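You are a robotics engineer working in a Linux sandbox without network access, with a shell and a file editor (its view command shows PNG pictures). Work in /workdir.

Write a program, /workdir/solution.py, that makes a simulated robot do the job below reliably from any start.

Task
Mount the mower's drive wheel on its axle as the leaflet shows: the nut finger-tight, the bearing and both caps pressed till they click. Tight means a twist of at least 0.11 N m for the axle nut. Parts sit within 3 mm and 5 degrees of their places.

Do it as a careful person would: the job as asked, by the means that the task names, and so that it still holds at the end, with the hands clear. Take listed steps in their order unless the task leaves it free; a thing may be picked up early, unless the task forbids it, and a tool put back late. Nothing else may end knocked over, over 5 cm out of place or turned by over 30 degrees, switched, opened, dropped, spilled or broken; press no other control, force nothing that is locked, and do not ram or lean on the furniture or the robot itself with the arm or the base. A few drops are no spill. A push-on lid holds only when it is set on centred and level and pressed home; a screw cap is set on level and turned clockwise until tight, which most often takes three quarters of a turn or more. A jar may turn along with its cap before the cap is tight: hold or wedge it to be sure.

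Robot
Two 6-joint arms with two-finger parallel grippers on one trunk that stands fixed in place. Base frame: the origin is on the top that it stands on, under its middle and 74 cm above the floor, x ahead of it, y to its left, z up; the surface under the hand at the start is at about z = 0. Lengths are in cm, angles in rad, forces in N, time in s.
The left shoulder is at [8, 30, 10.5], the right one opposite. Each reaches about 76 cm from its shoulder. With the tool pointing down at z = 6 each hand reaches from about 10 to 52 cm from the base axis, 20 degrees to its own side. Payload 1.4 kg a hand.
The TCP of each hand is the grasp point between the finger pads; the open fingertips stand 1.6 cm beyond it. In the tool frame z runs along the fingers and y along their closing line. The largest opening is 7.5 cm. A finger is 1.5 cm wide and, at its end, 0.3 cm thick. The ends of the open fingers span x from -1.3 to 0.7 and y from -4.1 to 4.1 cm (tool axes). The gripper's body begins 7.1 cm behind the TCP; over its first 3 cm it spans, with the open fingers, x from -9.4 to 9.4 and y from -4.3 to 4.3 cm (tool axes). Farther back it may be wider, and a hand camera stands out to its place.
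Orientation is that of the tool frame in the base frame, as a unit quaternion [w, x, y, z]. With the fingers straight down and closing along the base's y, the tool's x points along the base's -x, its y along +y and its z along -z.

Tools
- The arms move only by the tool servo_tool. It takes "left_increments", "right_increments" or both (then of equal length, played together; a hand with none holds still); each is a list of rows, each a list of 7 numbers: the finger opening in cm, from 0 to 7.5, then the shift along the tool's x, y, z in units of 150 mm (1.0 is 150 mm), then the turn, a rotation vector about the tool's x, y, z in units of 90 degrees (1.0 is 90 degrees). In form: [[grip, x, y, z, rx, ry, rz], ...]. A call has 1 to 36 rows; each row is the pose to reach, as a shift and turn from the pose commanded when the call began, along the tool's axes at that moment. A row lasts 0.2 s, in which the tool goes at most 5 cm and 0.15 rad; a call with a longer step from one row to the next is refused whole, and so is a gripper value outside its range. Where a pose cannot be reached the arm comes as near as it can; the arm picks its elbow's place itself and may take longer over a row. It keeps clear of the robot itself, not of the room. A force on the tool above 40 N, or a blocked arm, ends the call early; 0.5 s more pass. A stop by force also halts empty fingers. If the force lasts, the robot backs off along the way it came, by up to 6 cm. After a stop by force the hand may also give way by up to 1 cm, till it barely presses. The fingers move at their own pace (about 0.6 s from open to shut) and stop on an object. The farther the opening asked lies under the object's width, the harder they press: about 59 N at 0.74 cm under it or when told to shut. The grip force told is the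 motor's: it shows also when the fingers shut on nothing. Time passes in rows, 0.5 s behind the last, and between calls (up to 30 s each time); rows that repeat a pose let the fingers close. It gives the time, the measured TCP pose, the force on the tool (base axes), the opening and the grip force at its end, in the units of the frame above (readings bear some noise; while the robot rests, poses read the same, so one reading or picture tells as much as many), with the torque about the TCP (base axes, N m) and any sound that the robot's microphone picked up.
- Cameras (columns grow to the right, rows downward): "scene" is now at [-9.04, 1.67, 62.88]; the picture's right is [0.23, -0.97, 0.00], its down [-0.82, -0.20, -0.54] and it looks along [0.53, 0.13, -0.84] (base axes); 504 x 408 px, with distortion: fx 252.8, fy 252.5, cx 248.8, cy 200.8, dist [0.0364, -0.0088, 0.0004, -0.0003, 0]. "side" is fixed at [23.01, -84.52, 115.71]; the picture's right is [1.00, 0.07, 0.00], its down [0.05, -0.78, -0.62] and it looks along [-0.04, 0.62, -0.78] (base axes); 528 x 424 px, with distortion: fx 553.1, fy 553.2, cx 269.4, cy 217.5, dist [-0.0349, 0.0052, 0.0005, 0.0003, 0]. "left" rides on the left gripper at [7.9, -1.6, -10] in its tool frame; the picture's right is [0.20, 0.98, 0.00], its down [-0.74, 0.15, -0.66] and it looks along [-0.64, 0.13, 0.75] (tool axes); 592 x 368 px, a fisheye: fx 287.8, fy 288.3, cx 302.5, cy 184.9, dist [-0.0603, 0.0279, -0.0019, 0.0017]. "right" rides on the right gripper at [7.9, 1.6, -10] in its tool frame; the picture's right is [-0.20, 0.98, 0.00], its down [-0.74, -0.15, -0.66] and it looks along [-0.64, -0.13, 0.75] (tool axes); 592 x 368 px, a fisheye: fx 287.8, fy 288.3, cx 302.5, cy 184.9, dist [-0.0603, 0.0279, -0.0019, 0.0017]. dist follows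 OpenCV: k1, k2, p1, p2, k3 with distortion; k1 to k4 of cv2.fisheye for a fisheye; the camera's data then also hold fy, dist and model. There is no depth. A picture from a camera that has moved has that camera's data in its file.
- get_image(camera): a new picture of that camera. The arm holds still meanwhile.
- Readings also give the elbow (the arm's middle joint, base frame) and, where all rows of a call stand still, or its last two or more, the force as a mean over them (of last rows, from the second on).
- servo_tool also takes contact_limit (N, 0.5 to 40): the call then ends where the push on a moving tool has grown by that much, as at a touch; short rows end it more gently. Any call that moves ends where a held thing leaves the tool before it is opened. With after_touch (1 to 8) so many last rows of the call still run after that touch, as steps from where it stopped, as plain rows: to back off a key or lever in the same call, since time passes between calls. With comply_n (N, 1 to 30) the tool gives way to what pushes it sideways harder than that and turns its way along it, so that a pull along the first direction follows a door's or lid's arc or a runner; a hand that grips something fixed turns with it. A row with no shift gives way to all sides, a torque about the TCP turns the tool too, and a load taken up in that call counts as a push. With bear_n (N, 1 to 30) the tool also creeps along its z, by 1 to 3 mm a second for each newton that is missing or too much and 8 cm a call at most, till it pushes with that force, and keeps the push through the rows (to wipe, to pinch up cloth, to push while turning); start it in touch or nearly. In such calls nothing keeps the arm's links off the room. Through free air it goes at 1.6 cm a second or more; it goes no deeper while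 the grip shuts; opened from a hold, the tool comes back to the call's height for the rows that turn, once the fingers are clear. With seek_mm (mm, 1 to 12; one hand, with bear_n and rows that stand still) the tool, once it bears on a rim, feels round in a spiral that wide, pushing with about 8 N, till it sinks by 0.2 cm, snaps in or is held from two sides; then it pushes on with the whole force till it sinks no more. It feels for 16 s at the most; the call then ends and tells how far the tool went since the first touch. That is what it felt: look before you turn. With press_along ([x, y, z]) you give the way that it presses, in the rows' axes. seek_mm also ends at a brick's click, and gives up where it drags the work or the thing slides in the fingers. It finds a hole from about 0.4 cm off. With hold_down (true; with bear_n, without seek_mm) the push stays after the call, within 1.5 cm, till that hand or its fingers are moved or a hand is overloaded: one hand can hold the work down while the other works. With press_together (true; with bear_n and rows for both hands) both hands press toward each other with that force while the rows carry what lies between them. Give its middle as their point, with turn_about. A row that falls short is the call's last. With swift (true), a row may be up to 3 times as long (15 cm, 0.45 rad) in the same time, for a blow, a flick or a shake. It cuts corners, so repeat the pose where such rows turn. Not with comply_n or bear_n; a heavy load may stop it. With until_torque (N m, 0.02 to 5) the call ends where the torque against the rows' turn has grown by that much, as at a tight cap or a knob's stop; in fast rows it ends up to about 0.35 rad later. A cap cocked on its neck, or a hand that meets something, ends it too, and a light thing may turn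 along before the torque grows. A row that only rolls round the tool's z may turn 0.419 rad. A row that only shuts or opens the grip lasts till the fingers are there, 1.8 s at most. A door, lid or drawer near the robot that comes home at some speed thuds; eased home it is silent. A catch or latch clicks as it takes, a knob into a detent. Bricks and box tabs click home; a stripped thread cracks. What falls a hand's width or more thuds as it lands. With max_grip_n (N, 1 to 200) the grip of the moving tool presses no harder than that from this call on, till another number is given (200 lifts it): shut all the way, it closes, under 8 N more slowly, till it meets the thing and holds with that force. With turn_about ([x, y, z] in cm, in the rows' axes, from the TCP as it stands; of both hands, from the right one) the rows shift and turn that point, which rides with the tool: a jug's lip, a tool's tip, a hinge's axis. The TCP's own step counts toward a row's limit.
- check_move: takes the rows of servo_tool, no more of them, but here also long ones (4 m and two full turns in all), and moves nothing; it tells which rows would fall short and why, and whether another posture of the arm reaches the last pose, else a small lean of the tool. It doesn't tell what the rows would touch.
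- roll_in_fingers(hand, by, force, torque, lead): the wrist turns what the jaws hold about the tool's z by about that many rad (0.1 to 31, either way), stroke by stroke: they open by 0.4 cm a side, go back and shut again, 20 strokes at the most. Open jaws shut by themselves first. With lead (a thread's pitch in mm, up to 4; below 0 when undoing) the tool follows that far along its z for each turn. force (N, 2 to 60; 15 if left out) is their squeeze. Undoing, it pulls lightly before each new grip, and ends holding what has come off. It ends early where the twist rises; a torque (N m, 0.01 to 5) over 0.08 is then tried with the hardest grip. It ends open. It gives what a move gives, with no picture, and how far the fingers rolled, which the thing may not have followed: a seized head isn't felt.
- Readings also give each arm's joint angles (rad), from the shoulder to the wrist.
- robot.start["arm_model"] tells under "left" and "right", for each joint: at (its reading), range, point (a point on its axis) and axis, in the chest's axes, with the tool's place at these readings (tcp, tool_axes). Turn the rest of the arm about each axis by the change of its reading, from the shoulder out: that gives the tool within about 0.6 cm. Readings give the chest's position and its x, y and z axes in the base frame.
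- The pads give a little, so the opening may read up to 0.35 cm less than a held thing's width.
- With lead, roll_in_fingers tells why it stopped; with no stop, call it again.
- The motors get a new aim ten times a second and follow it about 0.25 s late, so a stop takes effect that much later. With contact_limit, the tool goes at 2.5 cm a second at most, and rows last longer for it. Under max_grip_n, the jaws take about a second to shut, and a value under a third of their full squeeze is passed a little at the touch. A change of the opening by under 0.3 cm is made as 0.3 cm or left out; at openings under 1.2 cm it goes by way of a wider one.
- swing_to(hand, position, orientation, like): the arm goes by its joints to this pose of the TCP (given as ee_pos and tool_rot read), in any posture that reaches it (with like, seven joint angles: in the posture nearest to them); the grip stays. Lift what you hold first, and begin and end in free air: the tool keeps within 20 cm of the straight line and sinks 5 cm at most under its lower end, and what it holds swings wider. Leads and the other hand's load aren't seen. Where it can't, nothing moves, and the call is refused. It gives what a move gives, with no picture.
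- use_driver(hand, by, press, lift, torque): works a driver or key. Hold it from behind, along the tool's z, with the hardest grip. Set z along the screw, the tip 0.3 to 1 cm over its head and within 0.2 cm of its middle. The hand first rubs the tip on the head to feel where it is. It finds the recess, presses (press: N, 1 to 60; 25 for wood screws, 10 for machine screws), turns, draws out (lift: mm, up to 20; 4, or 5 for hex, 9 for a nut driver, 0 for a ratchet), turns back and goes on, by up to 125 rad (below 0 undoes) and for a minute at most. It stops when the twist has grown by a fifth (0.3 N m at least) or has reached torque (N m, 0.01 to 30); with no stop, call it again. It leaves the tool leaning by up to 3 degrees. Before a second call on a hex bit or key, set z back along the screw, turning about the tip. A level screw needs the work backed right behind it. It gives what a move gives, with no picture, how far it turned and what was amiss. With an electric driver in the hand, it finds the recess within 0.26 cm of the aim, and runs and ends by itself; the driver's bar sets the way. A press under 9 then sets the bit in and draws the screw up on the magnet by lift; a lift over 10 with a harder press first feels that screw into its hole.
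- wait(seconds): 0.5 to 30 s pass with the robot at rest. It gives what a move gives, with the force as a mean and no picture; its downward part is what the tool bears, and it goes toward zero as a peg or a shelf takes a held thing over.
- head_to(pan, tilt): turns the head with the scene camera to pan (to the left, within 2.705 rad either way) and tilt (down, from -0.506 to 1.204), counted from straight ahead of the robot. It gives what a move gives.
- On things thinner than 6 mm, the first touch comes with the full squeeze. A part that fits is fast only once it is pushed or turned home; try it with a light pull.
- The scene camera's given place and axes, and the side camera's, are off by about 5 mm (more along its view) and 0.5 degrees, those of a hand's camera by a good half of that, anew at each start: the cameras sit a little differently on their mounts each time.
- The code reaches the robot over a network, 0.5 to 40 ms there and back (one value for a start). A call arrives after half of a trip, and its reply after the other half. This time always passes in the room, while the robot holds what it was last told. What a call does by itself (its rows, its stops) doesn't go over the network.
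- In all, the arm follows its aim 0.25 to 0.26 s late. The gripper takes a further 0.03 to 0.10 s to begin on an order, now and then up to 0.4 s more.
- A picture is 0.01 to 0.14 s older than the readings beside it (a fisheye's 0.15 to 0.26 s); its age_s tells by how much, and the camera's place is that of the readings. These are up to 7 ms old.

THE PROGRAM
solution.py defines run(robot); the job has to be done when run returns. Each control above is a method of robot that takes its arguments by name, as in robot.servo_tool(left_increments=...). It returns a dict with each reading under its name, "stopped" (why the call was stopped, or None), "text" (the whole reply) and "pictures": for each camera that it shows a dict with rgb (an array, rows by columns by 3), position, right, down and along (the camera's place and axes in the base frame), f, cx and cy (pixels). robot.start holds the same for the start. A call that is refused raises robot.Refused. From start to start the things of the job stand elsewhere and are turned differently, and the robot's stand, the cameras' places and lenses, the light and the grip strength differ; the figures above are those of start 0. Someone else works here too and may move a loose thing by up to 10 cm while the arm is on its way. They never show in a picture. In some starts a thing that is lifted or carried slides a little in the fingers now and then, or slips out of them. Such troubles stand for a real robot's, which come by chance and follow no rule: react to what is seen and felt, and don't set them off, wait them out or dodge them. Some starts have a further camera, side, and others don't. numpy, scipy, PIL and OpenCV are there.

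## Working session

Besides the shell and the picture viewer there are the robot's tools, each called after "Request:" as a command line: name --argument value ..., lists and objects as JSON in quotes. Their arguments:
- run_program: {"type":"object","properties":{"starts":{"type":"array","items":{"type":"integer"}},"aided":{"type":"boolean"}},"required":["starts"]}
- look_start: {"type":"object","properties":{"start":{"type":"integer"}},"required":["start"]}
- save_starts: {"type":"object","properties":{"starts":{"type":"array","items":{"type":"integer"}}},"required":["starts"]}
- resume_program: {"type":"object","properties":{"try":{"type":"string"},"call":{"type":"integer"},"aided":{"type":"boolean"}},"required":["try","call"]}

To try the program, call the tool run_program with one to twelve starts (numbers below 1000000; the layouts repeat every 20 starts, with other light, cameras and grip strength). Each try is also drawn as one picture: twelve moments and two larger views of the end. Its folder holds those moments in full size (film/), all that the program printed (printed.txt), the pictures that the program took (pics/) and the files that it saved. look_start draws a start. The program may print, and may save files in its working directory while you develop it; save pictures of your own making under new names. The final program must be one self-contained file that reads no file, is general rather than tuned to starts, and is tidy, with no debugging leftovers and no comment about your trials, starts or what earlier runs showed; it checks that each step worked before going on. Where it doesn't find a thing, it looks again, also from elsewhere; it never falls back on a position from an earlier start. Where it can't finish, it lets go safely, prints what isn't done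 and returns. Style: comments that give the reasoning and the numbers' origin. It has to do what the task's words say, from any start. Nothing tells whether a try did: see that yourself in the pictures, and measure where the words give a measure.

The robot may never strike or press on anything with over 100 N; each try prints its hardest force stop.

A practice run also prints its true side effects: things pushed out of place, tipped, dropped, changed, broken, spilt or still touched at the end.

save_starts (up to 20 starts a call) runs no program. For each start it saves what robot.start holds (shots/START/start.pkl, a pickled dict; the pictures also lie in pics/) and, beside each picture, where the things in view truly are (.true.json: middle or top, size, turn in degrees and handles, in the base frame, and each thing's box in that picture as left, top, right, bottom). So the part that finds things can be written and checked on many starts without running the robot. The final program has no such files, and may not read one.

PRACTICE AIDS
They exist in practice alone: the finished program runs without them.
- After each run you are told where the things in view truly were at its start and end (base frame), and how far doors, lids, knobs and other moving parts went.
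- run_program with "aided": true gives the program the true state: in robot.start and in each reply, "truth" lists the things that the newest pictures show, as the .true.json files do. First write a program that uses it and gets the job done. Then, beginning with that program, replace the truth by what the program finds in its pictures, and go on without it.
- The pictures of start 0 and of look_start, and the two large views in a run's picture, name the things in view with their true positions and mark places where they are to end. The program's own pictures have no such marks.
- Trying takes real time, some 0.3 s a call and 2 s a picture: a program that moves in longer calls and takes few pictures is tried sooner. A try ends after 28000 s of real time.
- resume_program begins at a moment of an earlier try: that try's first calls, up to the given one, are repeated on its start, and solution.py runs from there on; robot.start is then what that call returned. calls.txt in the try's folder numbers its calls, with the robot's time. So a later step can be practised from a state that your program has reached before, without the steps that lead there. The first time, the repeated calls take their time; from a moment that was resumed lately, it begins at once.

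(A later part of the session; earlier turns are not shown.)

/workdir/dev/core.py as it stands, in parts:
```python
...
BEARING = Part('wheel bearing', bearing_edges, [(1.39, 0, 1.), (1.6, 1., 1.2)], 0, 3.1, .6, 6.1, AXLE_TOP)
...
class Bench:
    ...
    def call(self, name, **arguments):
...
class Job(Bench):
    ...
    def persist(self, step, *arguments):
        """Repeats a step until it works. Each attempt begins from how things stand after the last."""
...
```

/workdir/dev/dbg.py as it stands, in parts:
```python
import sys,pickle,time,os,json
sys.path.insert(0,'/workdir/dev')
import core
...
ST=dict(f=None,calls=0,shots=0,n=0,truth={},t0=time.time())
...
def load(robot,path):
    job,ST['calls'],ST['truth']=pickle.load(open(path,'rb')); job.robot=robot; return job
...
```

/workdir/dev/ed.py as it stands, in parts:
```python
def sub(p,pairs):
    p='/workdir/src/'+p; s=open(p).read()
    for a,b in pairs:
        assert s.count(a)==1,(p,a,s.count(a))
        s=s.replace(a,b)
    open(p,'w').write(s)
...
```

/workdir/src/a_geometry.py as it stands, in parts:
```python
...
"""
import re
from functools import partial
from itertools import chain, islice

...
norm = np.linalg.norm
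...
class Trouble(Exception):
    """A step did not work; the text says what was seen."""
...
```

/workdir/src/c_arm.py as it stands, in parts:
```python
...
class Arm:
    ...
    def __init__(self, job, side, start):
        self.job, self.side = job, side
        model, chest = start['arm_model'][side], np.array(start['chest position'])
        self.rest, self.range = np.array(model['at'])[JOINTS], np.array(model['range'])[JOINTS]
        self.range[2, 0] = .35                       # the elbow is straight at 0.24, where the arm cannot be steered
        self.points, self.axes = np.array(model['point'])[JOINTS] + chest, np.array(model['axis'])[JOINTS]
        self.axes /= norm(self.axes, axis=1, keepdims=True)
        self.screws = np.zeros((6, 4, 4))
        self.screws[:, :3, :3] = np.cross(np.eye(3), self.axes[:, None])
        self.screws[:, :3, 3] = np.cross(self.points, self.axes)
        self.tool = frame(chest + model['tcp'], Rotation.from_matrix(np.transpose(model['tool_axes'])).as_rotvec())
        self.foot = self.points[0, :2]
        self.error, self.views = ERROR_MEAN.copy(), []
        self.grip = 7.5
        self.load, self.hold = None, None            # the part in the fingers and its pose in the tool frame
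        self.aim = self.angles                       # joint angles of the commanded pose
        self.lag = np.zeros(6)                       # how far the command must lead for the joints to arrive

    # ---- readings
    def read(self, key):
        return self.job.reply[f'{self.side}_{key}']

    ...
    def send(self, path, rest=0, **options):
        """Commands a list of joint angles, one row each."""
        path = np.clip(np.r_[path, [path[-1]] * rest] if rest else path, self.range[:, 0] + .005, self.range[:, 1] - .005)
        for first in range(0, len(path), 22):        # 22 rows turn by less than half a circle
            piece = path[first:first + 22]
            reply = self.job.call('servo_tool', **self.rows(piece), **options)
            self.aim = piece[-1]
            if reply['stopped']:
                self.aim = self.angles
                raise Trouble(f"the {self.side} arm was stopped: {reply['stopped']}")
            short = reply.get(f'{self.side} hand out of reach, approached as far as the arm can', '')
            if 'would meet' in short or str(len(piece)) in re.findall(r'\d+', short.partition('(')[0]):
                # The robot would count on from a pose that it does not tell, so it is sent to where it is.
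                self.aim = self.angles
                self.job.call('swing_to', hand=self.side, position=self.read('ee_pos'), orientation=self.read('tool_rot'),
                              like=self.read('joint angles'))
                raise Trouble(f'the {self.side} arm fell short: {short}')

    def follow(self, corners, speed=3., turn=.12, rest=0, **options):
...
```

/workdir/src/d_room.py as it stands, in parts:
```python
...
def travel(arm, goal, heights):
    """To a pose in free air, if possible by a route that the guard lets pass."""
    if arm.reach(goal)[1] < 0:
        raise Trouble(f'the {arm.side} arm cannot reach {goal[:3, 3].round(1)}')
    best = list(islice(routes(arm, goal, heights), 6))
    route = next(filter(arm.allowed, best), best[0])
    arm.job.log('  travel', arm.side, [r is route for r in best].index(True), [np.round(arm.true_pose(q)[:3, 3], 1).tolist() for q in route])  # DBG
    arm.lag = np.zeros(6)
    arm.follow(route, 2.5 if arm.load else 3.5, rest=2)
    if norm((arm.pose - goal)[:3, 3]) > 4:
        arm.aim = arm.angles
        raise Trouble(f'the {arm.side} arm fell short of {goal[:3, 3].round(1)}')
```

```bash
cd /workdir && cat > /tmp/e.py <<'E'
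import sys; sys.path.insert(0,'/workdir/dev')
from ed import *
sub('c_arm.py',[("""                # The robot would count on from a pose that it does not tell, so it is sent to where it is.
                self.aim = self.angles
                self.job.call('swing_to', hand=self.side, position=self.read('ee_pos'), orientation=self.read('tool_rot'),
                              like=self.read('joint angles'))
                raise Trouble(f'the {self.side} arm fell short: {short}')
""","""                self.anchor()
                raise Trouble(f'the {self.side} arm fell short: {short}')

    def anchor(self):
        \"\"\"Sends the arm to where it is: after falling short, the robot counts on from a pose that it does not tell.\"\"\"
        self.aim, self.adrift = self.angles, True
        with suppress(Trouble):                      # right at the guard this is refused, and has to wait for free air
            self.job.call('swing_to', hand=self.side, position=self.read('ee_pos'), orientation=self.read('tool_rot'),
                          like=self.read('joint angles'))
            self.adrift = False
"""),
("""        self.lag = np.zeros(6)                       # how far the command must lead for the joints to arrive
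""","""        self.adrift = False                          # whether the robot's own idea of that pose may differ
        self.lag = np.zeros(6)                       # how far the command must lead for the joints to arrive
""")])
sub('a_geometry.py',[("import re\n","import re\nfrom contextlib import suppress\n")])
sub('d_room.py',[("""    if norm((arm.pose - goal)[:3, 3]) > 4:
        arm.aim = arm.angles
""","""    if arm.adrift:
        arm.anchor()
    if norm((arm.pose - goal)[:3, 3]) > 4:
        arm.anchor()
""")])
E
python3 /tmp/e.py && python3 build.py && cat dev/dbg.py | head -120; grep -n "saved" runs/050_start1059/log.txt
```

```text
import sys,pickle,time,os,json
sys.path.insert(0,'/workdir/dev')
import core
from core import *
np.set_printoptions(suppress=True,precision=3,linewidth=220)
Part.__reduce__=lambda s:(part_named,(s.name,))
def part_named(n): return [p for p in core.PARTS if p.name==n][0]
ST=dict(f=None,calls=0,shots=0,n=0,truth={},t0=time.time())
def log(self,*a):
    if ST['f'] is None: ST['f']=open('log.txt','w')
    print(f"[{ST['calls']} {self.reply['time_s']:.0f}s]",*a,file=ST['f'],flush=True)
def note(self,name,args,reply):
    ST['calls']+=1
    if time.time()-ST['t0']>ST.get('limit',900): raise SystemExit('real-time guard')
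    for t in reply.get('truth') or []: ST['truth'][t['name']]=t
    if name=='get_image': return
    if name=='check_move':
        if 'every row' not in reply['text']: log(self,'   check',reply['text'][:150])
        return
    for k in reply:
        if 'out of reach' in k: log(self,'   SHORT',k[:5],reply[k])
    extra={k:v for k,v in reply.items() if not k.startswith(('left','right','chest','head','time','text','truth','pict','stopped','arm_m'))}
    if reply.get('stopped') or extra or name not in('servo_tool','head_to') or any(k for k in args if not k.endswith('increments')):
        log(self,'   call',name,{k:v for k,v in args.items() if not k.endswith('increments')},'stopped:',reply.get('stopped'),extra)
def record(self,arm,cam):
    ST['shots']+=1; os.makedirs('cams',exist_ok=True)
    d=dict(cam.__dict__); d['rgb']=cam.rgb.astype(np.uint8); d.pop('hidden'); d['side']=arm.side if arm else 'scene'; d['truth']=dict(ST['truth'])
    if arm: d.update(error=arm.error.copy(),load=arm.load and arm.load.name,hold=arm.hold)
    cam.number=ST['shots']; pickle.dump(d,open(f"cams/{ST['shots']:03d}.pkl",'wb'))
def show(self,cam,tag,fit,zoom=None):
    ST['n']+=1; os.makedirs('fits',exist_ok=True)
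    log(self,f"  fit {ST['n']} pic {getattr(cam,'number',0)} {tag}: share {fit.share:.2f} seen {fit.seen:.2f}",np.round(twist(fit.pose)*[1,1,1,57.3,57.3,57.3],2))
    uv=cam.project(fit.points); lo=np.clip(uv.min(0)-25,0,[500,300]).astype(int); hi=np.clip(uv.max(0)+25,lo+20,cam.rgb.shape[1::-1]).astype(int)
    sc=min(5,560/(hi-lo)[0],400/(hi-lo)[1])
    im=cv2.resize(np.clip(cam.rgb[lo[1]:hi[1],lo[0]:hi[0],::-1]*1.4,0,255).astype(np.uint8),None,fx=sc,fy=sc,interpolation=cv2.INTER_CUBIC)
    seen=cam.sees(uv)
    for u,ok,s in zip(uv,fit.agree,seen):
        if np.abs(u).max()<3000: cv2.circle(im,tuple(np.round((u-lo+.5)*sc-.5).astype(int).tolist()),1,(0,255,0) if ok else (255,0,255) if s else (255,128,0),-1)
    if cam.fisheye: im=im[::-1,::-1]
    cv2.imwrite(f"fits/{ST['n']:03d}_{tag.replace(' ','_')}.png",im)
    pickle.dump((getattr(cam,'number',0),tag,inv(cam.pose)@fit.pose,cam.hidden.astype(bool),fit.share),open(f"fits/{ST['n']:03d}.pkl",'wb'))
def save(job,name):
    r,job.robot=job.robot,None; rep=job.reply; job.reply={k:v for k,v in rep.items() if k!='pictures'}
    pickle.dump((job,ST['calls'],ST['truth']),open(f'state_{name}.pkl','wb')); job.robot=r; job.reply=rep
    job.log('== saved',name,'at call',ST['calls'],'real',round(time.time()-ST['t0']))
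def load(robot,path):
    job,ST['calls'],ST['truth']=pickle.load(open(path,'rb')); job.robot=robot; return job
Bench.log=log; Bench.note=note; Bench.record=record; Bench.show=show; Bench.save=save
def tr(job,name):
    t=ST['truth'][name]; job.log('TRUTH',name,t['centre'],t['yaw'],t['tilt'],t['foot_top_z'])
def cheat(job,part):
    job.call('get_image',camera='scene'); t=ST['truth'][part.name]; job.places[part]=Place(*t['centre'][:2],rad(t['yaw']+{SHIELD:90,NUT:30}.get(part,0)))
def fetch(job,part):
    for k in range(3):
        try: return job.fetch(part)
        except Trouble as e:
            job.log('TROUBLE',e); a=job.busy; a.line(raised(a.wanted,2)); cheat(job,part)
def peek(job,part):
    job.busy.look(); tr(job,part.name)
66:[74 94s] == saved surveyed at call 74 real 224
93:[148 202s] == saved before_dust_shield at call 148 real 353
244:[314 439s] == saved before_pinion_gear at call 314 real 617
283:[347 476s] == saved before_pinion_cap at call 347 real 662
326:[386 516s] == saved before_drive_wheel at call 386 real 708
375:[440 575s] == saved before_wheel_bearing at call 440 real 772
470:[545 701s] == saved before_axle_nut at call 545 real 916
586:[682 1071s] == saved before_hub_cap at call 682 real 1397
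```

```bash
cd /workdir && cat > solution.py <<'E'
import sys
sys.path.insert(0,'/workdir/dev')
from dbg import *
ST['limit']=1500
def run(robot):
    job=load(robot,'/workdir/runs/050_start1059/state_before_wheel_bearing.pkl')
    for a in job.arms: a.adrift=False
    job.persist(job.mount,BEARING)
    job.persist(job.withdraw)
E
sed -n 438,443p runs/050_start1059/calls.txt | cut -c1-150
```

```text
438 573.5 s check_move
439 575.2 s servo_tool
440 575.2 s get_image
441 577.4 s check_move
442 582.1 s servo_tool
443 582.2 s check_move
```

Request:
resume_program --try "050_start1059" --call 440

```text
start 1059: the program ran to its end; ended at 719 s after 119 calls; force stops 0; side effects: none; picture: runs/051_start1059/film.png
truly, at the start (base frame, cm): dust shield middle [31.2, -10.9, 0.8], turned -60.0 degrees; pinion gear middle [17.4, 0.5, 0.7], turned 73.0 degrees; drive wheel middle [26.4, 45.4, 2.2], turned 130.0 degrees; pinion cap middle [32.9, 4.7, 0.5], turned 175.0 degrees; wheel bearing middle [0.9, -9.8, 0.6], turned 141.0 degrees; axle nut middle [8.9, -5.5, 0.6], turned -29.0 degrees; hub cap middle [34.2, -29.0, 1.5], turned -150.0 degrees; wheel leaflet middle [54.7, 15.3, 13.3], turned -92.0 degrees; hank of rope middle [59.0, -33.0, 4.4], turned -84.0 degrees; carburetor middle [30.7, -49.5, 2.6], turned -102.0 degrees; insulator block middle [20.7, -49.3, 0.7], turned -82.0 degrees; spacer plate middle [33.5, -60.0, 1.6], turned -90.0 degrees; carburetor gasket middle [27.0, -60.0, 1.5], turned -90.0 degrees; gasket stand middle [27.0, -60.0, 0.7], turned -90.0 degrees; port gasket middle [20.5, -60.0, 1.5], turned -90.0 degrees; paint can middle [56.0, 64.0, 7.9], turned -70.0 degrees
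truly, at the end (base frame, cm): dust shield middle [21.6, 16.1, 3.1], turned -90.0 degrees; pinion gear middle [26.5, 16.0, 3.3], turned 137.0 degrees; drive wheel middle [21.5, 16.0, 4.9], turned 42.0 degrees; pinion cap middle [26.5, 16.0, 4.5], turned 146.0 degrees; wheel bearing middle [21.5, 16.0, 6.7], turned -54.0 degrees; axle nut middle [8.9, -5.5, 0.6], turned -29.0 degrees; hub cap middle [34.2, -29.0, 1.5], turned -150.0 degrees; insulator block middle [20.7, -49.3, 0.7], turned -82.0 degrees; port gasket middle [20.5, -60.0, 1.5], turned -90.0 degrees; carburetor gasket middle [27.0, -60.0, 1.5], turned -90.0 degrees; gasket stand middle [27.0, -60.0, 0.7], turned -90.0 degrees; carburetor middle [30.7, -49.5, 2.6], turned -102.0 degrees; spacer plate middle [33.5, -60.0, 1.6], turned -90.0 degrees
Trouble: the right arm fell short: row 6 (row 6: the arm would meet the robot's body; short by 0.1 cm and 0.07 rad)
```

```bash
cd /workdir && grep -v -e calibrate -e "  fit " runs/051_start1059/log.txt | cut -c1-200 | head -70
```

```text
[441 575s]   travel left 0 [[22.7, 16.7, 13.5], [11.2, 49.3, 15.0], [11.2, 49.3, 15.0]]
[443 582s] choose wheel bearing 1346 right False lean 40
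[444 582s]   travel right 0 [[11.2, -49.3, 15.0], [2.7, -10.0, 12.0], [2.7, -10.0, 5.8]]
[448 592s] choose wheel bearing 33 right False lean 24
[449 592s]    check right hand would fall short: row 10, 11, 12, 13, 14, 15, 16, 17, 18 (row 10: the arm would meet the robot's body; short by 0.2 cm and 0.087 rad; anoth
[450 592s]    check right hand would fall short: row 10, 11, 12, 13, 14, 15, 16, 17, 18 (row 10: the arm would meet the robot's body; short by 0.2 cm and 0.087 rad; anoth
[451 592s]    check right hand would fall short: row 10, 11, 12, 13, 14, 15, 16, 17, 18 (row 10: the arm would meet the robot's body; short by 0.2 cm and 0.087 rad; anoth
[452 592s]    check right hand would fall short: row 10, 11, 12, 13, 14, 15, 16, 17, 18 (row 10: the arm would meet the robot's body; short by 0.2 cm and 0.087 rad; anoth
[453 592s]    check right hand would fall short: row 10, 11, 12, 13, 14, 15, 16, 17, 18 (row 10: the arm would meet the robot's body; short by 0.2 cm and 0.087 rad; anoth
[454 592s]    check right hand would fall short: row 4, 5, 6 (row 4: the arm would meet the robot's body; short by 0.2 cm and 0.087 rad; another posture of the arm reache
[454 592s]   travel right 0 [[2.7, -10.0, 5.8], [2.0, -9.6, 4.6], [2.0, -9.6, 4.6]]
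[455 596s]    SHORT right row 6 (row 6: the arm would meet the robot's body; short by 0.1 cm and 0.07 rad)
[455 596s] TROUBLE wheel bearing the right arm fell short: row 6 (row 6: the arm would meet the robot's body; short by 0.1 cm and 0.07 rad)
[459 600s]    check right hand would fall short: row 10, 11, 12 (row 10: the arm would meet the robot's body; short by 0.3 cm and 0.0 rad; no clear posture reaches the la
[460 600s]    check right hand would fall short: row 23, 24 (row 23: the arm would meet the robot's body; short by 1.1 cm and 0.0 rad; no clear posture reaches the last p
[461 600s]    check right hand would fall short: row 23, 24 (row 23: the arm would meet the robot's body; short by 1.1 cm and 0.0 rad; no clear posture reaches the last p
[462 600s]    check right hand would fall short: row 12 (row 12: the arm would meet the robot's body; short by 0.3 cm and 0.0 rad; no clear posture reaches the last pose 
[463 600s]    check right hand would fall short: row 12 (row 12: the arm would meet the robot's body; short by 0.3 cm and 0.0 rad; no clear posture reaches the last pose 
[464 600s] choose wheel bearing 37 right False lean 32
[465 600s]   travel right 0 [[2.4, -9.6, 5.8]]
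[467 606s]    call swing_to {'hand': 'right', 'position': [1.63, -9.95, 6.12], 'orientation': [-0.105, 0.885, -0.377, -0.252], 'like': [1.623, -0.538, 0.0, 2.503, 0.742, 1.218, -0.632]} stopped: None 
[469 606s]    check right hand would fall short: row 10, 11, 12 (row 10: the arm would meet the robot's body; short by 0.3 cm and 0.0 rad; no clear posture reaches the la
[470 606s]    check right hand would fall short: row 10, 11, 12 (row 10: the arm would meet the robot's body; short by 0.3 cm and 0.0 rad; no clear posture reaches the la
[471 606s]    check right hand would fall short: row 22, 23, 24 (row 22: the arm would meet the robot's body; short by 0.3 cm and 0.0 rad; no clear posture reaches the la
[472 606s]    check right hand would fall short: row 12 (row 12: the arm would meet the robot's body; short by 0.3 cm and 0.0 rad; no clear posture reaches the last pose 
[473 606s]    check right hand would fall short: row 12 (row 12: the arm would meet the robot's body; short by 0.3 cm and 0.0 rad; no clear posture reaches the last pose 
[474 606s] choose wheel bearing 37 right False lean 32
[475 606s]   travel right 0 [[2.5, -9.5, 4.5]]
[477 612s]   settled 0 [ 0.1   0.05  0.17 -0.4   0.13 -0.03] lag [0. 0. 0. 0. 0. 0.]
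[484 618s]   settled 4 [ 0.05  0.04  0.14 -0.42 -0.01 -0.01] lag [ -5.8  34.3  11.7 -24.7 -25.2 -13.6]
[485 620s]    call servo_tool {'max_grip_n': 200} stopped: None {}
[486 620s]   load moved [-0.05  0.04 -0.06 -0.02  0.13 -0.  ] opening 2.96
[488 622s]   load moved [-0.    0.   -0.   -0.14 -0.15  0.  ] opening 2.96
[490 622s]   travel right 0 [[2.5, -9.6, 5.3], [12.0, -9.9, 15.5], [14.7, -0.9, 4.9]]
[492 627s]   load moved [-0.01  0.01 -0.    0.07  0.17 -0.  ] opening 2.96
[493 629s]   lower 1.30 at [ 0.41  0.26  2.59  1.17  0.15 -0.85] F [-0.9, -0.5, 2.1]
[494 631s]   lower -0.30 at [ 0.35  0.33  0.98  1.16  0.14 -0.85] F [-1.2, 0.5, 1.4]
[495 632s]    call servo_tool {'max_grip_n': 200} stopped: None {}
[497 634s]   travel right 0 [[14.1, -4.2, 8.0], [11.2, -49.3, 15.0], [11.2, -49.3, 15.0]]
[500 642s]    check left hand would fall short: row 12 (row 12: the arm would meet the robot's body; short by 0.6 cm and 0.0 rad; no clear posture reaches the last pose f
[501 642s]    check left hand would fall short: row 24 (row 24: the arm would meet the robot's body; short by 0.5 cm and 0.0 rad; no clear posture reaches the last pose f
[502 642s]    check left hand would fall short: row 24 (row 24: the arm would meet the robot's body; short by 0.5 cm and 0.0 rad; no clear posture reaches the last pose f
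[503 642s] choose wheel bearing 13 left True lean 16
[504 642s]   travel left 0 [[11.2, 49.3, 15.0], [13.9, 4.2, 12.0], [15.2, 0.2, 5.9]]
[508 649s] choose wheel bearing 12 left True lean 16
[509 649s]   travel left 0 [[15.2, -0.3, 4.5]]
[512 656s]   settled 1 [ 0.08  0.02 -0.   -0.12  0.06  0.3 ] lag [ 4.2  6.  10.  -1.8  5.6  7.1]
[517 660s]   settled 3 [-0.04 -0.05 -0.13  0.18  0.08  0.06] lag [ 6.2  5.3  5.1 -3.8  3.5  3. ]
[518 662s]    call servo_tool {'max_grip_n': 200} stopped: None {}
[519 662s]   load moved [ 0.02  0.03 -0.04  0.52  0.05 -0.  ] opening 3.0
[521 664s]   load moved [-0.    0.    0.    0.06 -0.03 -0.  ] opening 3.0
[522 664s]   travel left 0 [[15.2, -0.3, 5.1], [22.7, 17.3, 24.0], [22.9, 17.1, 12.9]]
[525 672s]   load moved [-0.    0.   -0.01  0.06 -0.04  0.  ] opening 2.96
[525 672s]   seat moved [-0.   -0.12 -0.05 -0.19 -0.11 -0.  ] 116
[526 673s]   lower 4.12 at [-0.07  0.05  4.23 -0.06  0.26 -0.  ] F [0.5, -0.5, 0.4]
[527 675s]   lower 3.67 at [-0.1   0.02  3.84  0.1   0.11 -0.11] F [0.6, -1.3, 1.5]
[528 676s]   lower 3.32 at [-0.04 -0.05  3.45  0.1  -0.07  0.02] F [-0.5, -0.6, -0.2]
[529 676s]   load moved [ 0.   -0.01  0.01 -0.05 -0.14 -0.  ] opening 2.96
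[529 676s]   seat moved [-0.   -0.12 -0.05 -0.16 -0.09 -0.  ] 106
[530 677s]   lower 3.02 at [-0.06 -0.03  3.01 -0.   -0.1   0.03] F [0.5, -1.9, 0.7]
[531 678s]   lower 2.77 at [-0.03  0.05  2.7  -0.   -0.08 -0.13] F [1.2, 0.0, 1.7]
[532 678s]   lower 2.32 at [-0.02  0.07  2.4   0.07 -0.06  0.29] F [2.1, -0.4, 0.2]
[533 680s]   lower 1.32 at [0.03 0.04 1.34 0.16 0.02 0.3 ] F [1.7, 1.3, 0.7]
[534 682s]   lower 0.00 at [0.03 0.1  0.62 0.32 0.16 0.32] F [2.8, -0.4, 5.6]
[535 684s]    call servo_tool {'max_grip_n': 200} stopped: None {}
[538 686s]   travel left 0 [[22.7, 16.7, 13.5]]
[540 690s]   seat moved [ 0.05  0.03 -0.11 -0.08 -0.12 -0.  ] 114
[540 690s]   seated [-0.01 -0.01  0.21 -0.16 -0.05  0.  ]
[541 690s]   travel left 0 [[22.8, 16.8, 11.7]]
[543 694s]   lower 2.30 at [ 0.1  -0.09  2.55 -0.42 -0.02  0.3 ] F [1.0, -1.6, 0.2]
```

```bash
cd /workdir && sed -n 400,425p runs/050_start1059/log.txt | grep -v -e calibrate -e "  fit " | cut -c1-200; echo; grep -e "^\[467" -e "^\[466" runs/051_start1059/log.txt | cut -c1-600; sed -n 464,469p runs/051_start1059/calls.txt | cut -c1-200
```

```text
[468 605s]    check right hand would fall short: row 23, 24 (row 23: the arm would meet the robot's body; short by 1.1 cm and 0.0 rad; no clear posture reaches the last p
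[469 605s] choose wheel bearing 37 right False lean 32
[470 605s]   travel right 0 [[2.5, -9.5, 4.5]]
[473 610s]   settled 1 [ 0.09  0.18 -0.02  0.02  0.08 -0.11] lag [ -2.6  -0.    5.9   2.9 -11.8  -6.6]
[480 617s]   settled 4 [0.11 0.03 0.12 0.19 0.02 0.14] lag [  7.4  -8.2  39.8 -33.7   4.2  16. ]
[481 618s]    call servo_tool {'max_grip_n': 200} stopped: None {}
[482 618s]   load moved [-0.11  0.05 -0.07 -0.06 -0.11 -0.  ] opening 2.96
[484 620s]   load moved [-0.01  0.01 -0.   -0.11  0.06 -0.  ] opening 2.96
[486 620s]   travel right 0 [[2.4, -9.5, 5.3], [12.0, -9.9, 15.5], [14.7, -0.9, 4.9]]
[488 626s]   load moved [ 0.    0.    0.    0.19  0.18 -0.  ] opening 2.96
[489 627s]   lower 1.30 at [-0.6   0.13  2.3  -0.11  0.24  1.  ] F [0.2, 0.2, 1.0]
[490 629s]   lower -0.30 at [-0.72  0.27  0.62 -0.03  0.39  0.92] F [-0.9, 0.2, 1.8]
[491 630s]    call servo_tool {'max_grip_n': 200} stopped: None {}
[493 633s]   travel right 0 [[13.6, -4.1, 8.0], [11.2, -49.3, 15.0], [11.2, -49.3, 15.0]]
[496 640s]    check left hand would fall short: row 12 (row 12: the arm would meet the robot's body; short by 0.9 cm and 0.0 rad; no clear posture reaches the last pose f
[497 640s]    check left hand would fall short: row 24 (row 24: the arm would meet the robot's body; short by 1.0 cm and 0.0 rad; no clear posture reaches the last pose f
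[498 640s]    check left hand would fall short: row 24 (row 24: the arm would meet the robot's body; short by 1.0 cm and 0.0 rad; no clear posture reaches the last pose f
[499 640s] choose wheel bearing 13 left True lean 16
[500 640s]   travel left 0 [[11.2, 49.3, 15.0], [13.7, 4.1, 12.0], [14.6, 1.1, 5.9]]

[467 606s]    call swing_to {'hand': 'right', 'position': [1.63, -9.95, 6.12], 'orientation': [-0.105, 0.885, -0.377, -0.252], 'like': [1.623, -0.538, 0.0, 2.503, 0.742, 1.218, -0.632]} stopped: None {}
464 603.4 s check_move
465 604.0 s check_move
466 605.7 s servo_tool
467 606.5 s swing_to
468 606.5 s get_image
469 607.2 s check_move
```

```bash
cd /workdir && cat > /tmp/e.py <<'E'
import sys; sys.path.insert(0,'/workdir/dev')
from ed import *
sub('c_arm.py',[("""        self.adrift = False                          # whether the robot's own idea of that pose may differ
""",""),
("""        self.aim, self.adrift = self.angles, True
        with suppress(Trouble):                      # right at the guard this is refused, and has to wait for free air
""","""        self.aim = self.angles
        with suppress(Trouble):                      # right at the guard this is refused; the next travel makes up for it
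"""),
("""            self.adrift = False
""","")])
sub('d_room.py',[("""    if arm.adrift:
        arm.anchor()
    if norm((arm.pose - goal)[:3, 3]) > 4:
        arm.anchor()
""","""    arm.job.log('  trails', np.round((arm.aim - arm.angles) * 1e3), np.round((arm.pose - goal)[:3, 3], 2), arm.load and arm.load.name)  # DBG
    if np.abs(arm.aim - arm.angles).max() > .03:                 # twice what friction leaves: the guard has trimmed a command
        arm.anchor()
    if norm((arm.pose - goal)[:3, 3]) > 4:
""")])
E
python3 /tmp/e.py && python3 build.py && sed -i '/adrift/d' solution.py && tail -16 src/d_room.py && cat solution.py
```

```text
def travel(arm, goal, heights):
    """To a pose in free air, if possible by a route that the guard lets pass."""
    if arm.reach(goal)[1] < 0:
        raise Trouble(f'the {arm.side} arm cannot reach {goal[:3, 3].round(1)}')
    best = list(islice(routes(arm, goal, heights), 6))
    route = next(filter(arm.allowed, best), best[0])
    arm.job.log('  travel', arm.side, [r is route for r in best].index(True), [np.round(arm.true_pose(q)[:3, 3], 1).tolist() for q in route])  # DBG
    arm.lag = np.zeros(6)
    arm.follow(route, 2.5 if arm.load else 3.5, rest=2)
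    arm.job.log('  trails', np.round((arm.aim - arm.angles) * 1e3), np.round((arm.pose - goal)[:3, 3], 2), arm.load and arm.load.name)  # DBG
    if np.abs(arm.aim - arm.angles).max() > .03:                 # twice what friction leaves: the guard has trimmed a command
        arm.anchor()
    if norm((arm.pose - goal)[:3, 3]) > 4:
        raise Trouble(f'the {arm.side} arm fell short of {goal[:3, 3].round(1)}')
import sys
sys.path.insert(0,'/workdir/dev')
from dbg import *
ST['limit']=1500
def run(robot):
    job=load(robot,'/workdir/runs/050_start1059/state_before_wheel_bearing.pkl')
    job.persist(job.mount,BEARING)
    job.persist(job.withdraw)
```

Request:
resume_program --try "050_start1059" --call 440

```text
start 1059: the program ran to its end; ended at 713 s after 116 calls; force stops 0; side effects: none; picture: runs/052_start1059/film.png
truly, at the start (base frame, cm): dust shield middle [31.2, -10.9, 0.8], turned -60.0 degrees; pinion gear middle [17.4, 0.5, 0.7], turned 73.0 degrees; drive wheel middle [26.4, 45.4, 2.2], turned 130.0 degrees; pinion cap middle [32.9, 4.7, 0.5], turned 175.0 degrees; wheel bearing middle [0.9, -9.8, 0.6], turned 141.0 degrees; axle nut middle [8.9, -5.5, 0.6], turned -29.0 degrees; hub cap middle [34.2, -29.0, 1.5], turned -150.0 degrees; wheel leaflet middle [54.7, 15.3, 13.3], turned -92.0 degrees; hank of rope middle [59.0, -33.0, 4.4], turned -84.0 degrees; carburetor middle [30.7, -49.5, 2.6], turned -102.0 degrees; insulator block middle [20.7, -49.3, 0.7], turned -82.0 degrees; spacer plate middle [33.5, -60.0, 1.6], turned -90.0 degrees; carburetor gasket middle [27.0, -60.0, 1.5], turned -90.0 degrees; gasket stand middle [27.0, -60.0, 0.7], turned -90.0 degrees; port gasket middle [20.5, -60.0, 1.5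], turned -90.0 degrees; paint can middle [56.0, 64.0, 7.9], turned -70.0 degrees
truly, at the end (base frame, cm): dust shield middle [21.6, 16.1, 3.1], turned -90.0 degrees; pinion gear middle [26.5, 16.0, 3.3], turned 137.0 degrees; drive wheel middle [21.5, 16.0, 4.9], turned 42.0 degrees; pinion cap middle [26.5, 16.0, 4.5], turned 146.0 degrees; wheel bearing middle [21.5, 16.0, 6.7], turned 5.0 degrees; axle nut middle [8.9, -5.5, 0.6], turned -29.0 degrees; hub cap middle [34.2, -29.0, 1.5], turned -150.0 degrees; insulator block middle [20.7, -49.3, 0.7], turned -82.0 degrees; port gasket middle [20.5, -60.0, 1.5], turned -90.0 degrees; carburetor gasket middle [27.0, -60.0, 1.5], turned -90.0 degrees; gasket stand middle [27.0, -60.0, 0.7], turned -90.0 degrees; carburetor middle [30.7, -49.5, 2.6], turned -102.0 degrees; spacer plate middle [33.5, -60.0, 1.6], turned -90.0 degrees
Trouble: the right arm fell short: row 6 (row 6: the arm would meet the robot's body; short by 0.1 cm and 0.07 rad)
```

```bash
cd /workdir && grep -e trails -e travel -e swing -e settled -e lower -e SHORT -e TROUBLE runs/052_start1059/log.txt | cut -c1-170 | head -50
```

```text
[441 575s]   travel left 0 [[22.7, 16.7, 13.5], [11.2, 49.3, 15.0], [11.2, 49.3, 15.0]]
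[442 582s]   trails [-7. -1. -7.  0.  5. -4.] [ 0.2  -0.18 -0.15] None
[444 582s]   travel right 0 [[11.2, -49.3, 15.0], [2.7, -10.0, 12.0], [2.7, -10.0, 5.8]]
[446 592s]   trails [ -7.   7.  11.  -4. -10. -12.] [0.03 0.17 0.36] None
[454 592s]   travel right 0 [[2.7, -10.0, 5.8], [2.0, -9.6, 4.6], [2.0, -9.6, 4.6]]
[455 595s]    SHORT right row 6 (row 6: the arm would meet the robot's body; short by 0.1 cm and 0.07 rad)
[455 595s] TROUBLE wheel bearing the right arm fell short: row 6 (row 6: the arm would meet the robot's body; short by 0.1 cm and 0.07 rad)
[463 600s]   travel right 0 [[2.4, -9.5, 5.8]]
[464 605s]   trails [ 2. -9. 12. -1. -6.  0.] [0.12 0.26 0.18] None
[470 605s]   travel right 0 [[2.5, -9.5, 4.5]]
[471 608s]   trails [-4. -5. 11.  4. -9. -6.] [0.03 0.36 0.26] None
[473 611s]   settled 1 [ 0.06  0.16 -0.05 -0.36  0.    0.14] lag [ 0.1 -2.9  7.9  3.9 -4.9 -0.6]
[480 617s]   settled 4 [ 0.12  0.12  0.11 -0.44  0.04  0.29] lag [-13.7  20.2  21.3   0.7 -38.9  -7.9]
[486 621s]   travel right 0 [[2.5, -9.4, 5.4], [12.0, -9.9, 19.0], [14.7, -0.8, 5.0]]
[487 626s]   trails [-17.  34.  33. -25. -33. -12.] [0.11 0.57 1.83] wheel bearing
[488 627s]    call swing_to {'hand': 'right', 'position': [13.85, -0.72, 7.08], 'orientation': [0.257, -0.573, 0.76, 0.171], 'like': [1.339, -0.246, 0.0, 2.337, 0.426, 1.
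[490 630s]   lower 1.30 at [ 0.12 -0.07  1.64  0.34 -0.09 -0.24] F [0.1, 0.1, 1.3]
[491 631s]   lower 0.60 at [ 0.02  0.04  0.56  0.23 -0.14 -0.14] F [-0.2, -0.2, 0.9]
[492 633s]   lower -0.30 at [-0.1   0.04 -0.1  -0.12  0.22  0.18] F [-0.8, 0.0, 3.1]
[495 636s]   travel right 0 [[13.6, -4.1, 8.0], [11.2, -49.3, 15.0], [11.2, -49.3, 15.0]]
[497 643s]   trails [  0.   9. -12.   2.   0.   1.] [-0.06  0.23 -0.08] None
[502 643s]   travel left 0 [[11.2, 49.3, 15.0], [13.6, 4.1, 12.0], [14.7, 0.4, 5.9]]
[504 651s]   trails [  4.   4.  17. -10.   2.   0.] [ 0.14 -0.26  0.55] None
[510 651s]   travel left 0 [[14.9, 0.5, 4.5]]
[511 654s]   trails [ -1.   9.  15. -13.  -1.  -5.] [ 0.02 -0.23  0.64] None
[513 656s]   settled 1 [ 0.02  0.03 -0.01 -0.26  0.34  0.34] lag [ 0.2  6.3 11.5 -9.5  0.7 -2.2]
[516 659s]   settled 1 [ 0.02 -0.03 -0.12 -0.03  0.19 -0.38] lag [ 0.1  8.4 13.9 -8.2  1.7 -5.4]
[521 662s]   travel left 0 [[13.8, 4.2, 12.0], [22.9, 17.1, 15.5], [22.9, 17.1, 12.9]]
[522 667s]   trails [ -2. -15.  17.  -9.  -7.  -2.] [ 0.21 -0.07  0.14] wheel bearing
[524 669s]   lower 4.12 at [-0.07  0.16  4.27 -0.14  0.35 -0.13] F [1.9, -1.4, 1.7]
[525 670s]   lower 3.67 at [-0.04  0.03  3.72 -0.2   0.23  0.02] F [1.0, -1.4, -0.5]
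[526 671s]   lower 3.32 at [-0.02  0.03  3.24 -0.13 -0.   -0.14] F [2.1, -2.2, 1.3]
[528 672s]   lower 3.02 at [-0.    0.    3.08  0.06  0.05  0.01] F [1.0, -2.0, 0.7]
[529 673s]   lower 2.77 at [ 0.02 -0.01  2.74  0.16  0.02  0.02] F [1.9, -1.4, -0.2]
[530 674s]   lower 2.32 at [ 0.03 -0.03  2.32  0.02 -0.05  0.  ] F [1.5, -0.5, 0.9]
[531 676s]   lower 1.32 at [ 0.03  0.11  1.49  0.48 -0.08  0.06] F [0.2, -1.2, 1.5]
[532 678s]   lower 0.00 at [ 0.01  0.07  0.6   0.59 -0.11  0.07] F [0.4, -1.2, 6.1]
[536 681s]   travel left 0 [[22.9, 17.0, 12.0], [22.7, 16.7, 13.5], [22.7, 16.7, 13.5]]
[537 686s]   trails [5. 1. 1. 2. 8. 8.] [ 0.05 -0.05  0.05] None
[539 686s]   travel left 0 [[22.8, 16.7, 11.7]]
[540 688s]   trails [ 6.  2. 14. -9.  5.  3.] [ 0.13 -0.05  0.37] None
[541 689s]   lower 2.30 at [ 0.19 -0.12  2.62 -0.53 -0.24  0.04] F [0.8, 0.3, 1.0]
[542 690s]   lower 1.80 at [ 0.02 -0.01  1.95 -0.24 -0.1   0.05] F [0.3, -0.4, 0.1]
[543 692s]   lower 1.30 at [ 0.09 -0.07  1.46 -0.24 -0.1   0.05] F [0.3, 1.3, 1.0]
[544 693s]   lower 0.90 at [ 0.04 -0.08  0.95 -0.24 -0.1   0.05] F [-0.1, 0.5, 1.7]
[545 695s]   lower 0.30 at [-0.03 -0.01  0.29 -0.24 -0.1   0.05] F [0.8, -0.4, 2.3]
[546 696s]   lower -0.60 at [-0.03 -0.03  0.24 -0.24 -0.1   0.05] F [3.2, -1.9, 11.0]
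[554 707s]   travel left 0 [[11.2, 49.3, 15.0]]
[555 713s]   trails [ -5.  -2. -11.   2.   7.  -4.] [ 0.18 -0.23 -0.26] None
```

```bash
cd /workdir && cat > /tmp/e.py <<'E'
import sys; sys.path.insert(0,'/workdir/dev')
from ed import *
sub('d_room.py',[("""> .03:                 # twice what friction leaves: the guard has trimmed a command""","""> .025:                # more than friction leaves: the guard has trimmed a command""")])
E
python3 /tmp/e.py && python3 build.py && cp dev/drv_full.py solution.py && df -h /workdir | tail -1
```

```text
/dev/vda        252G   44G   39G  54% /
```

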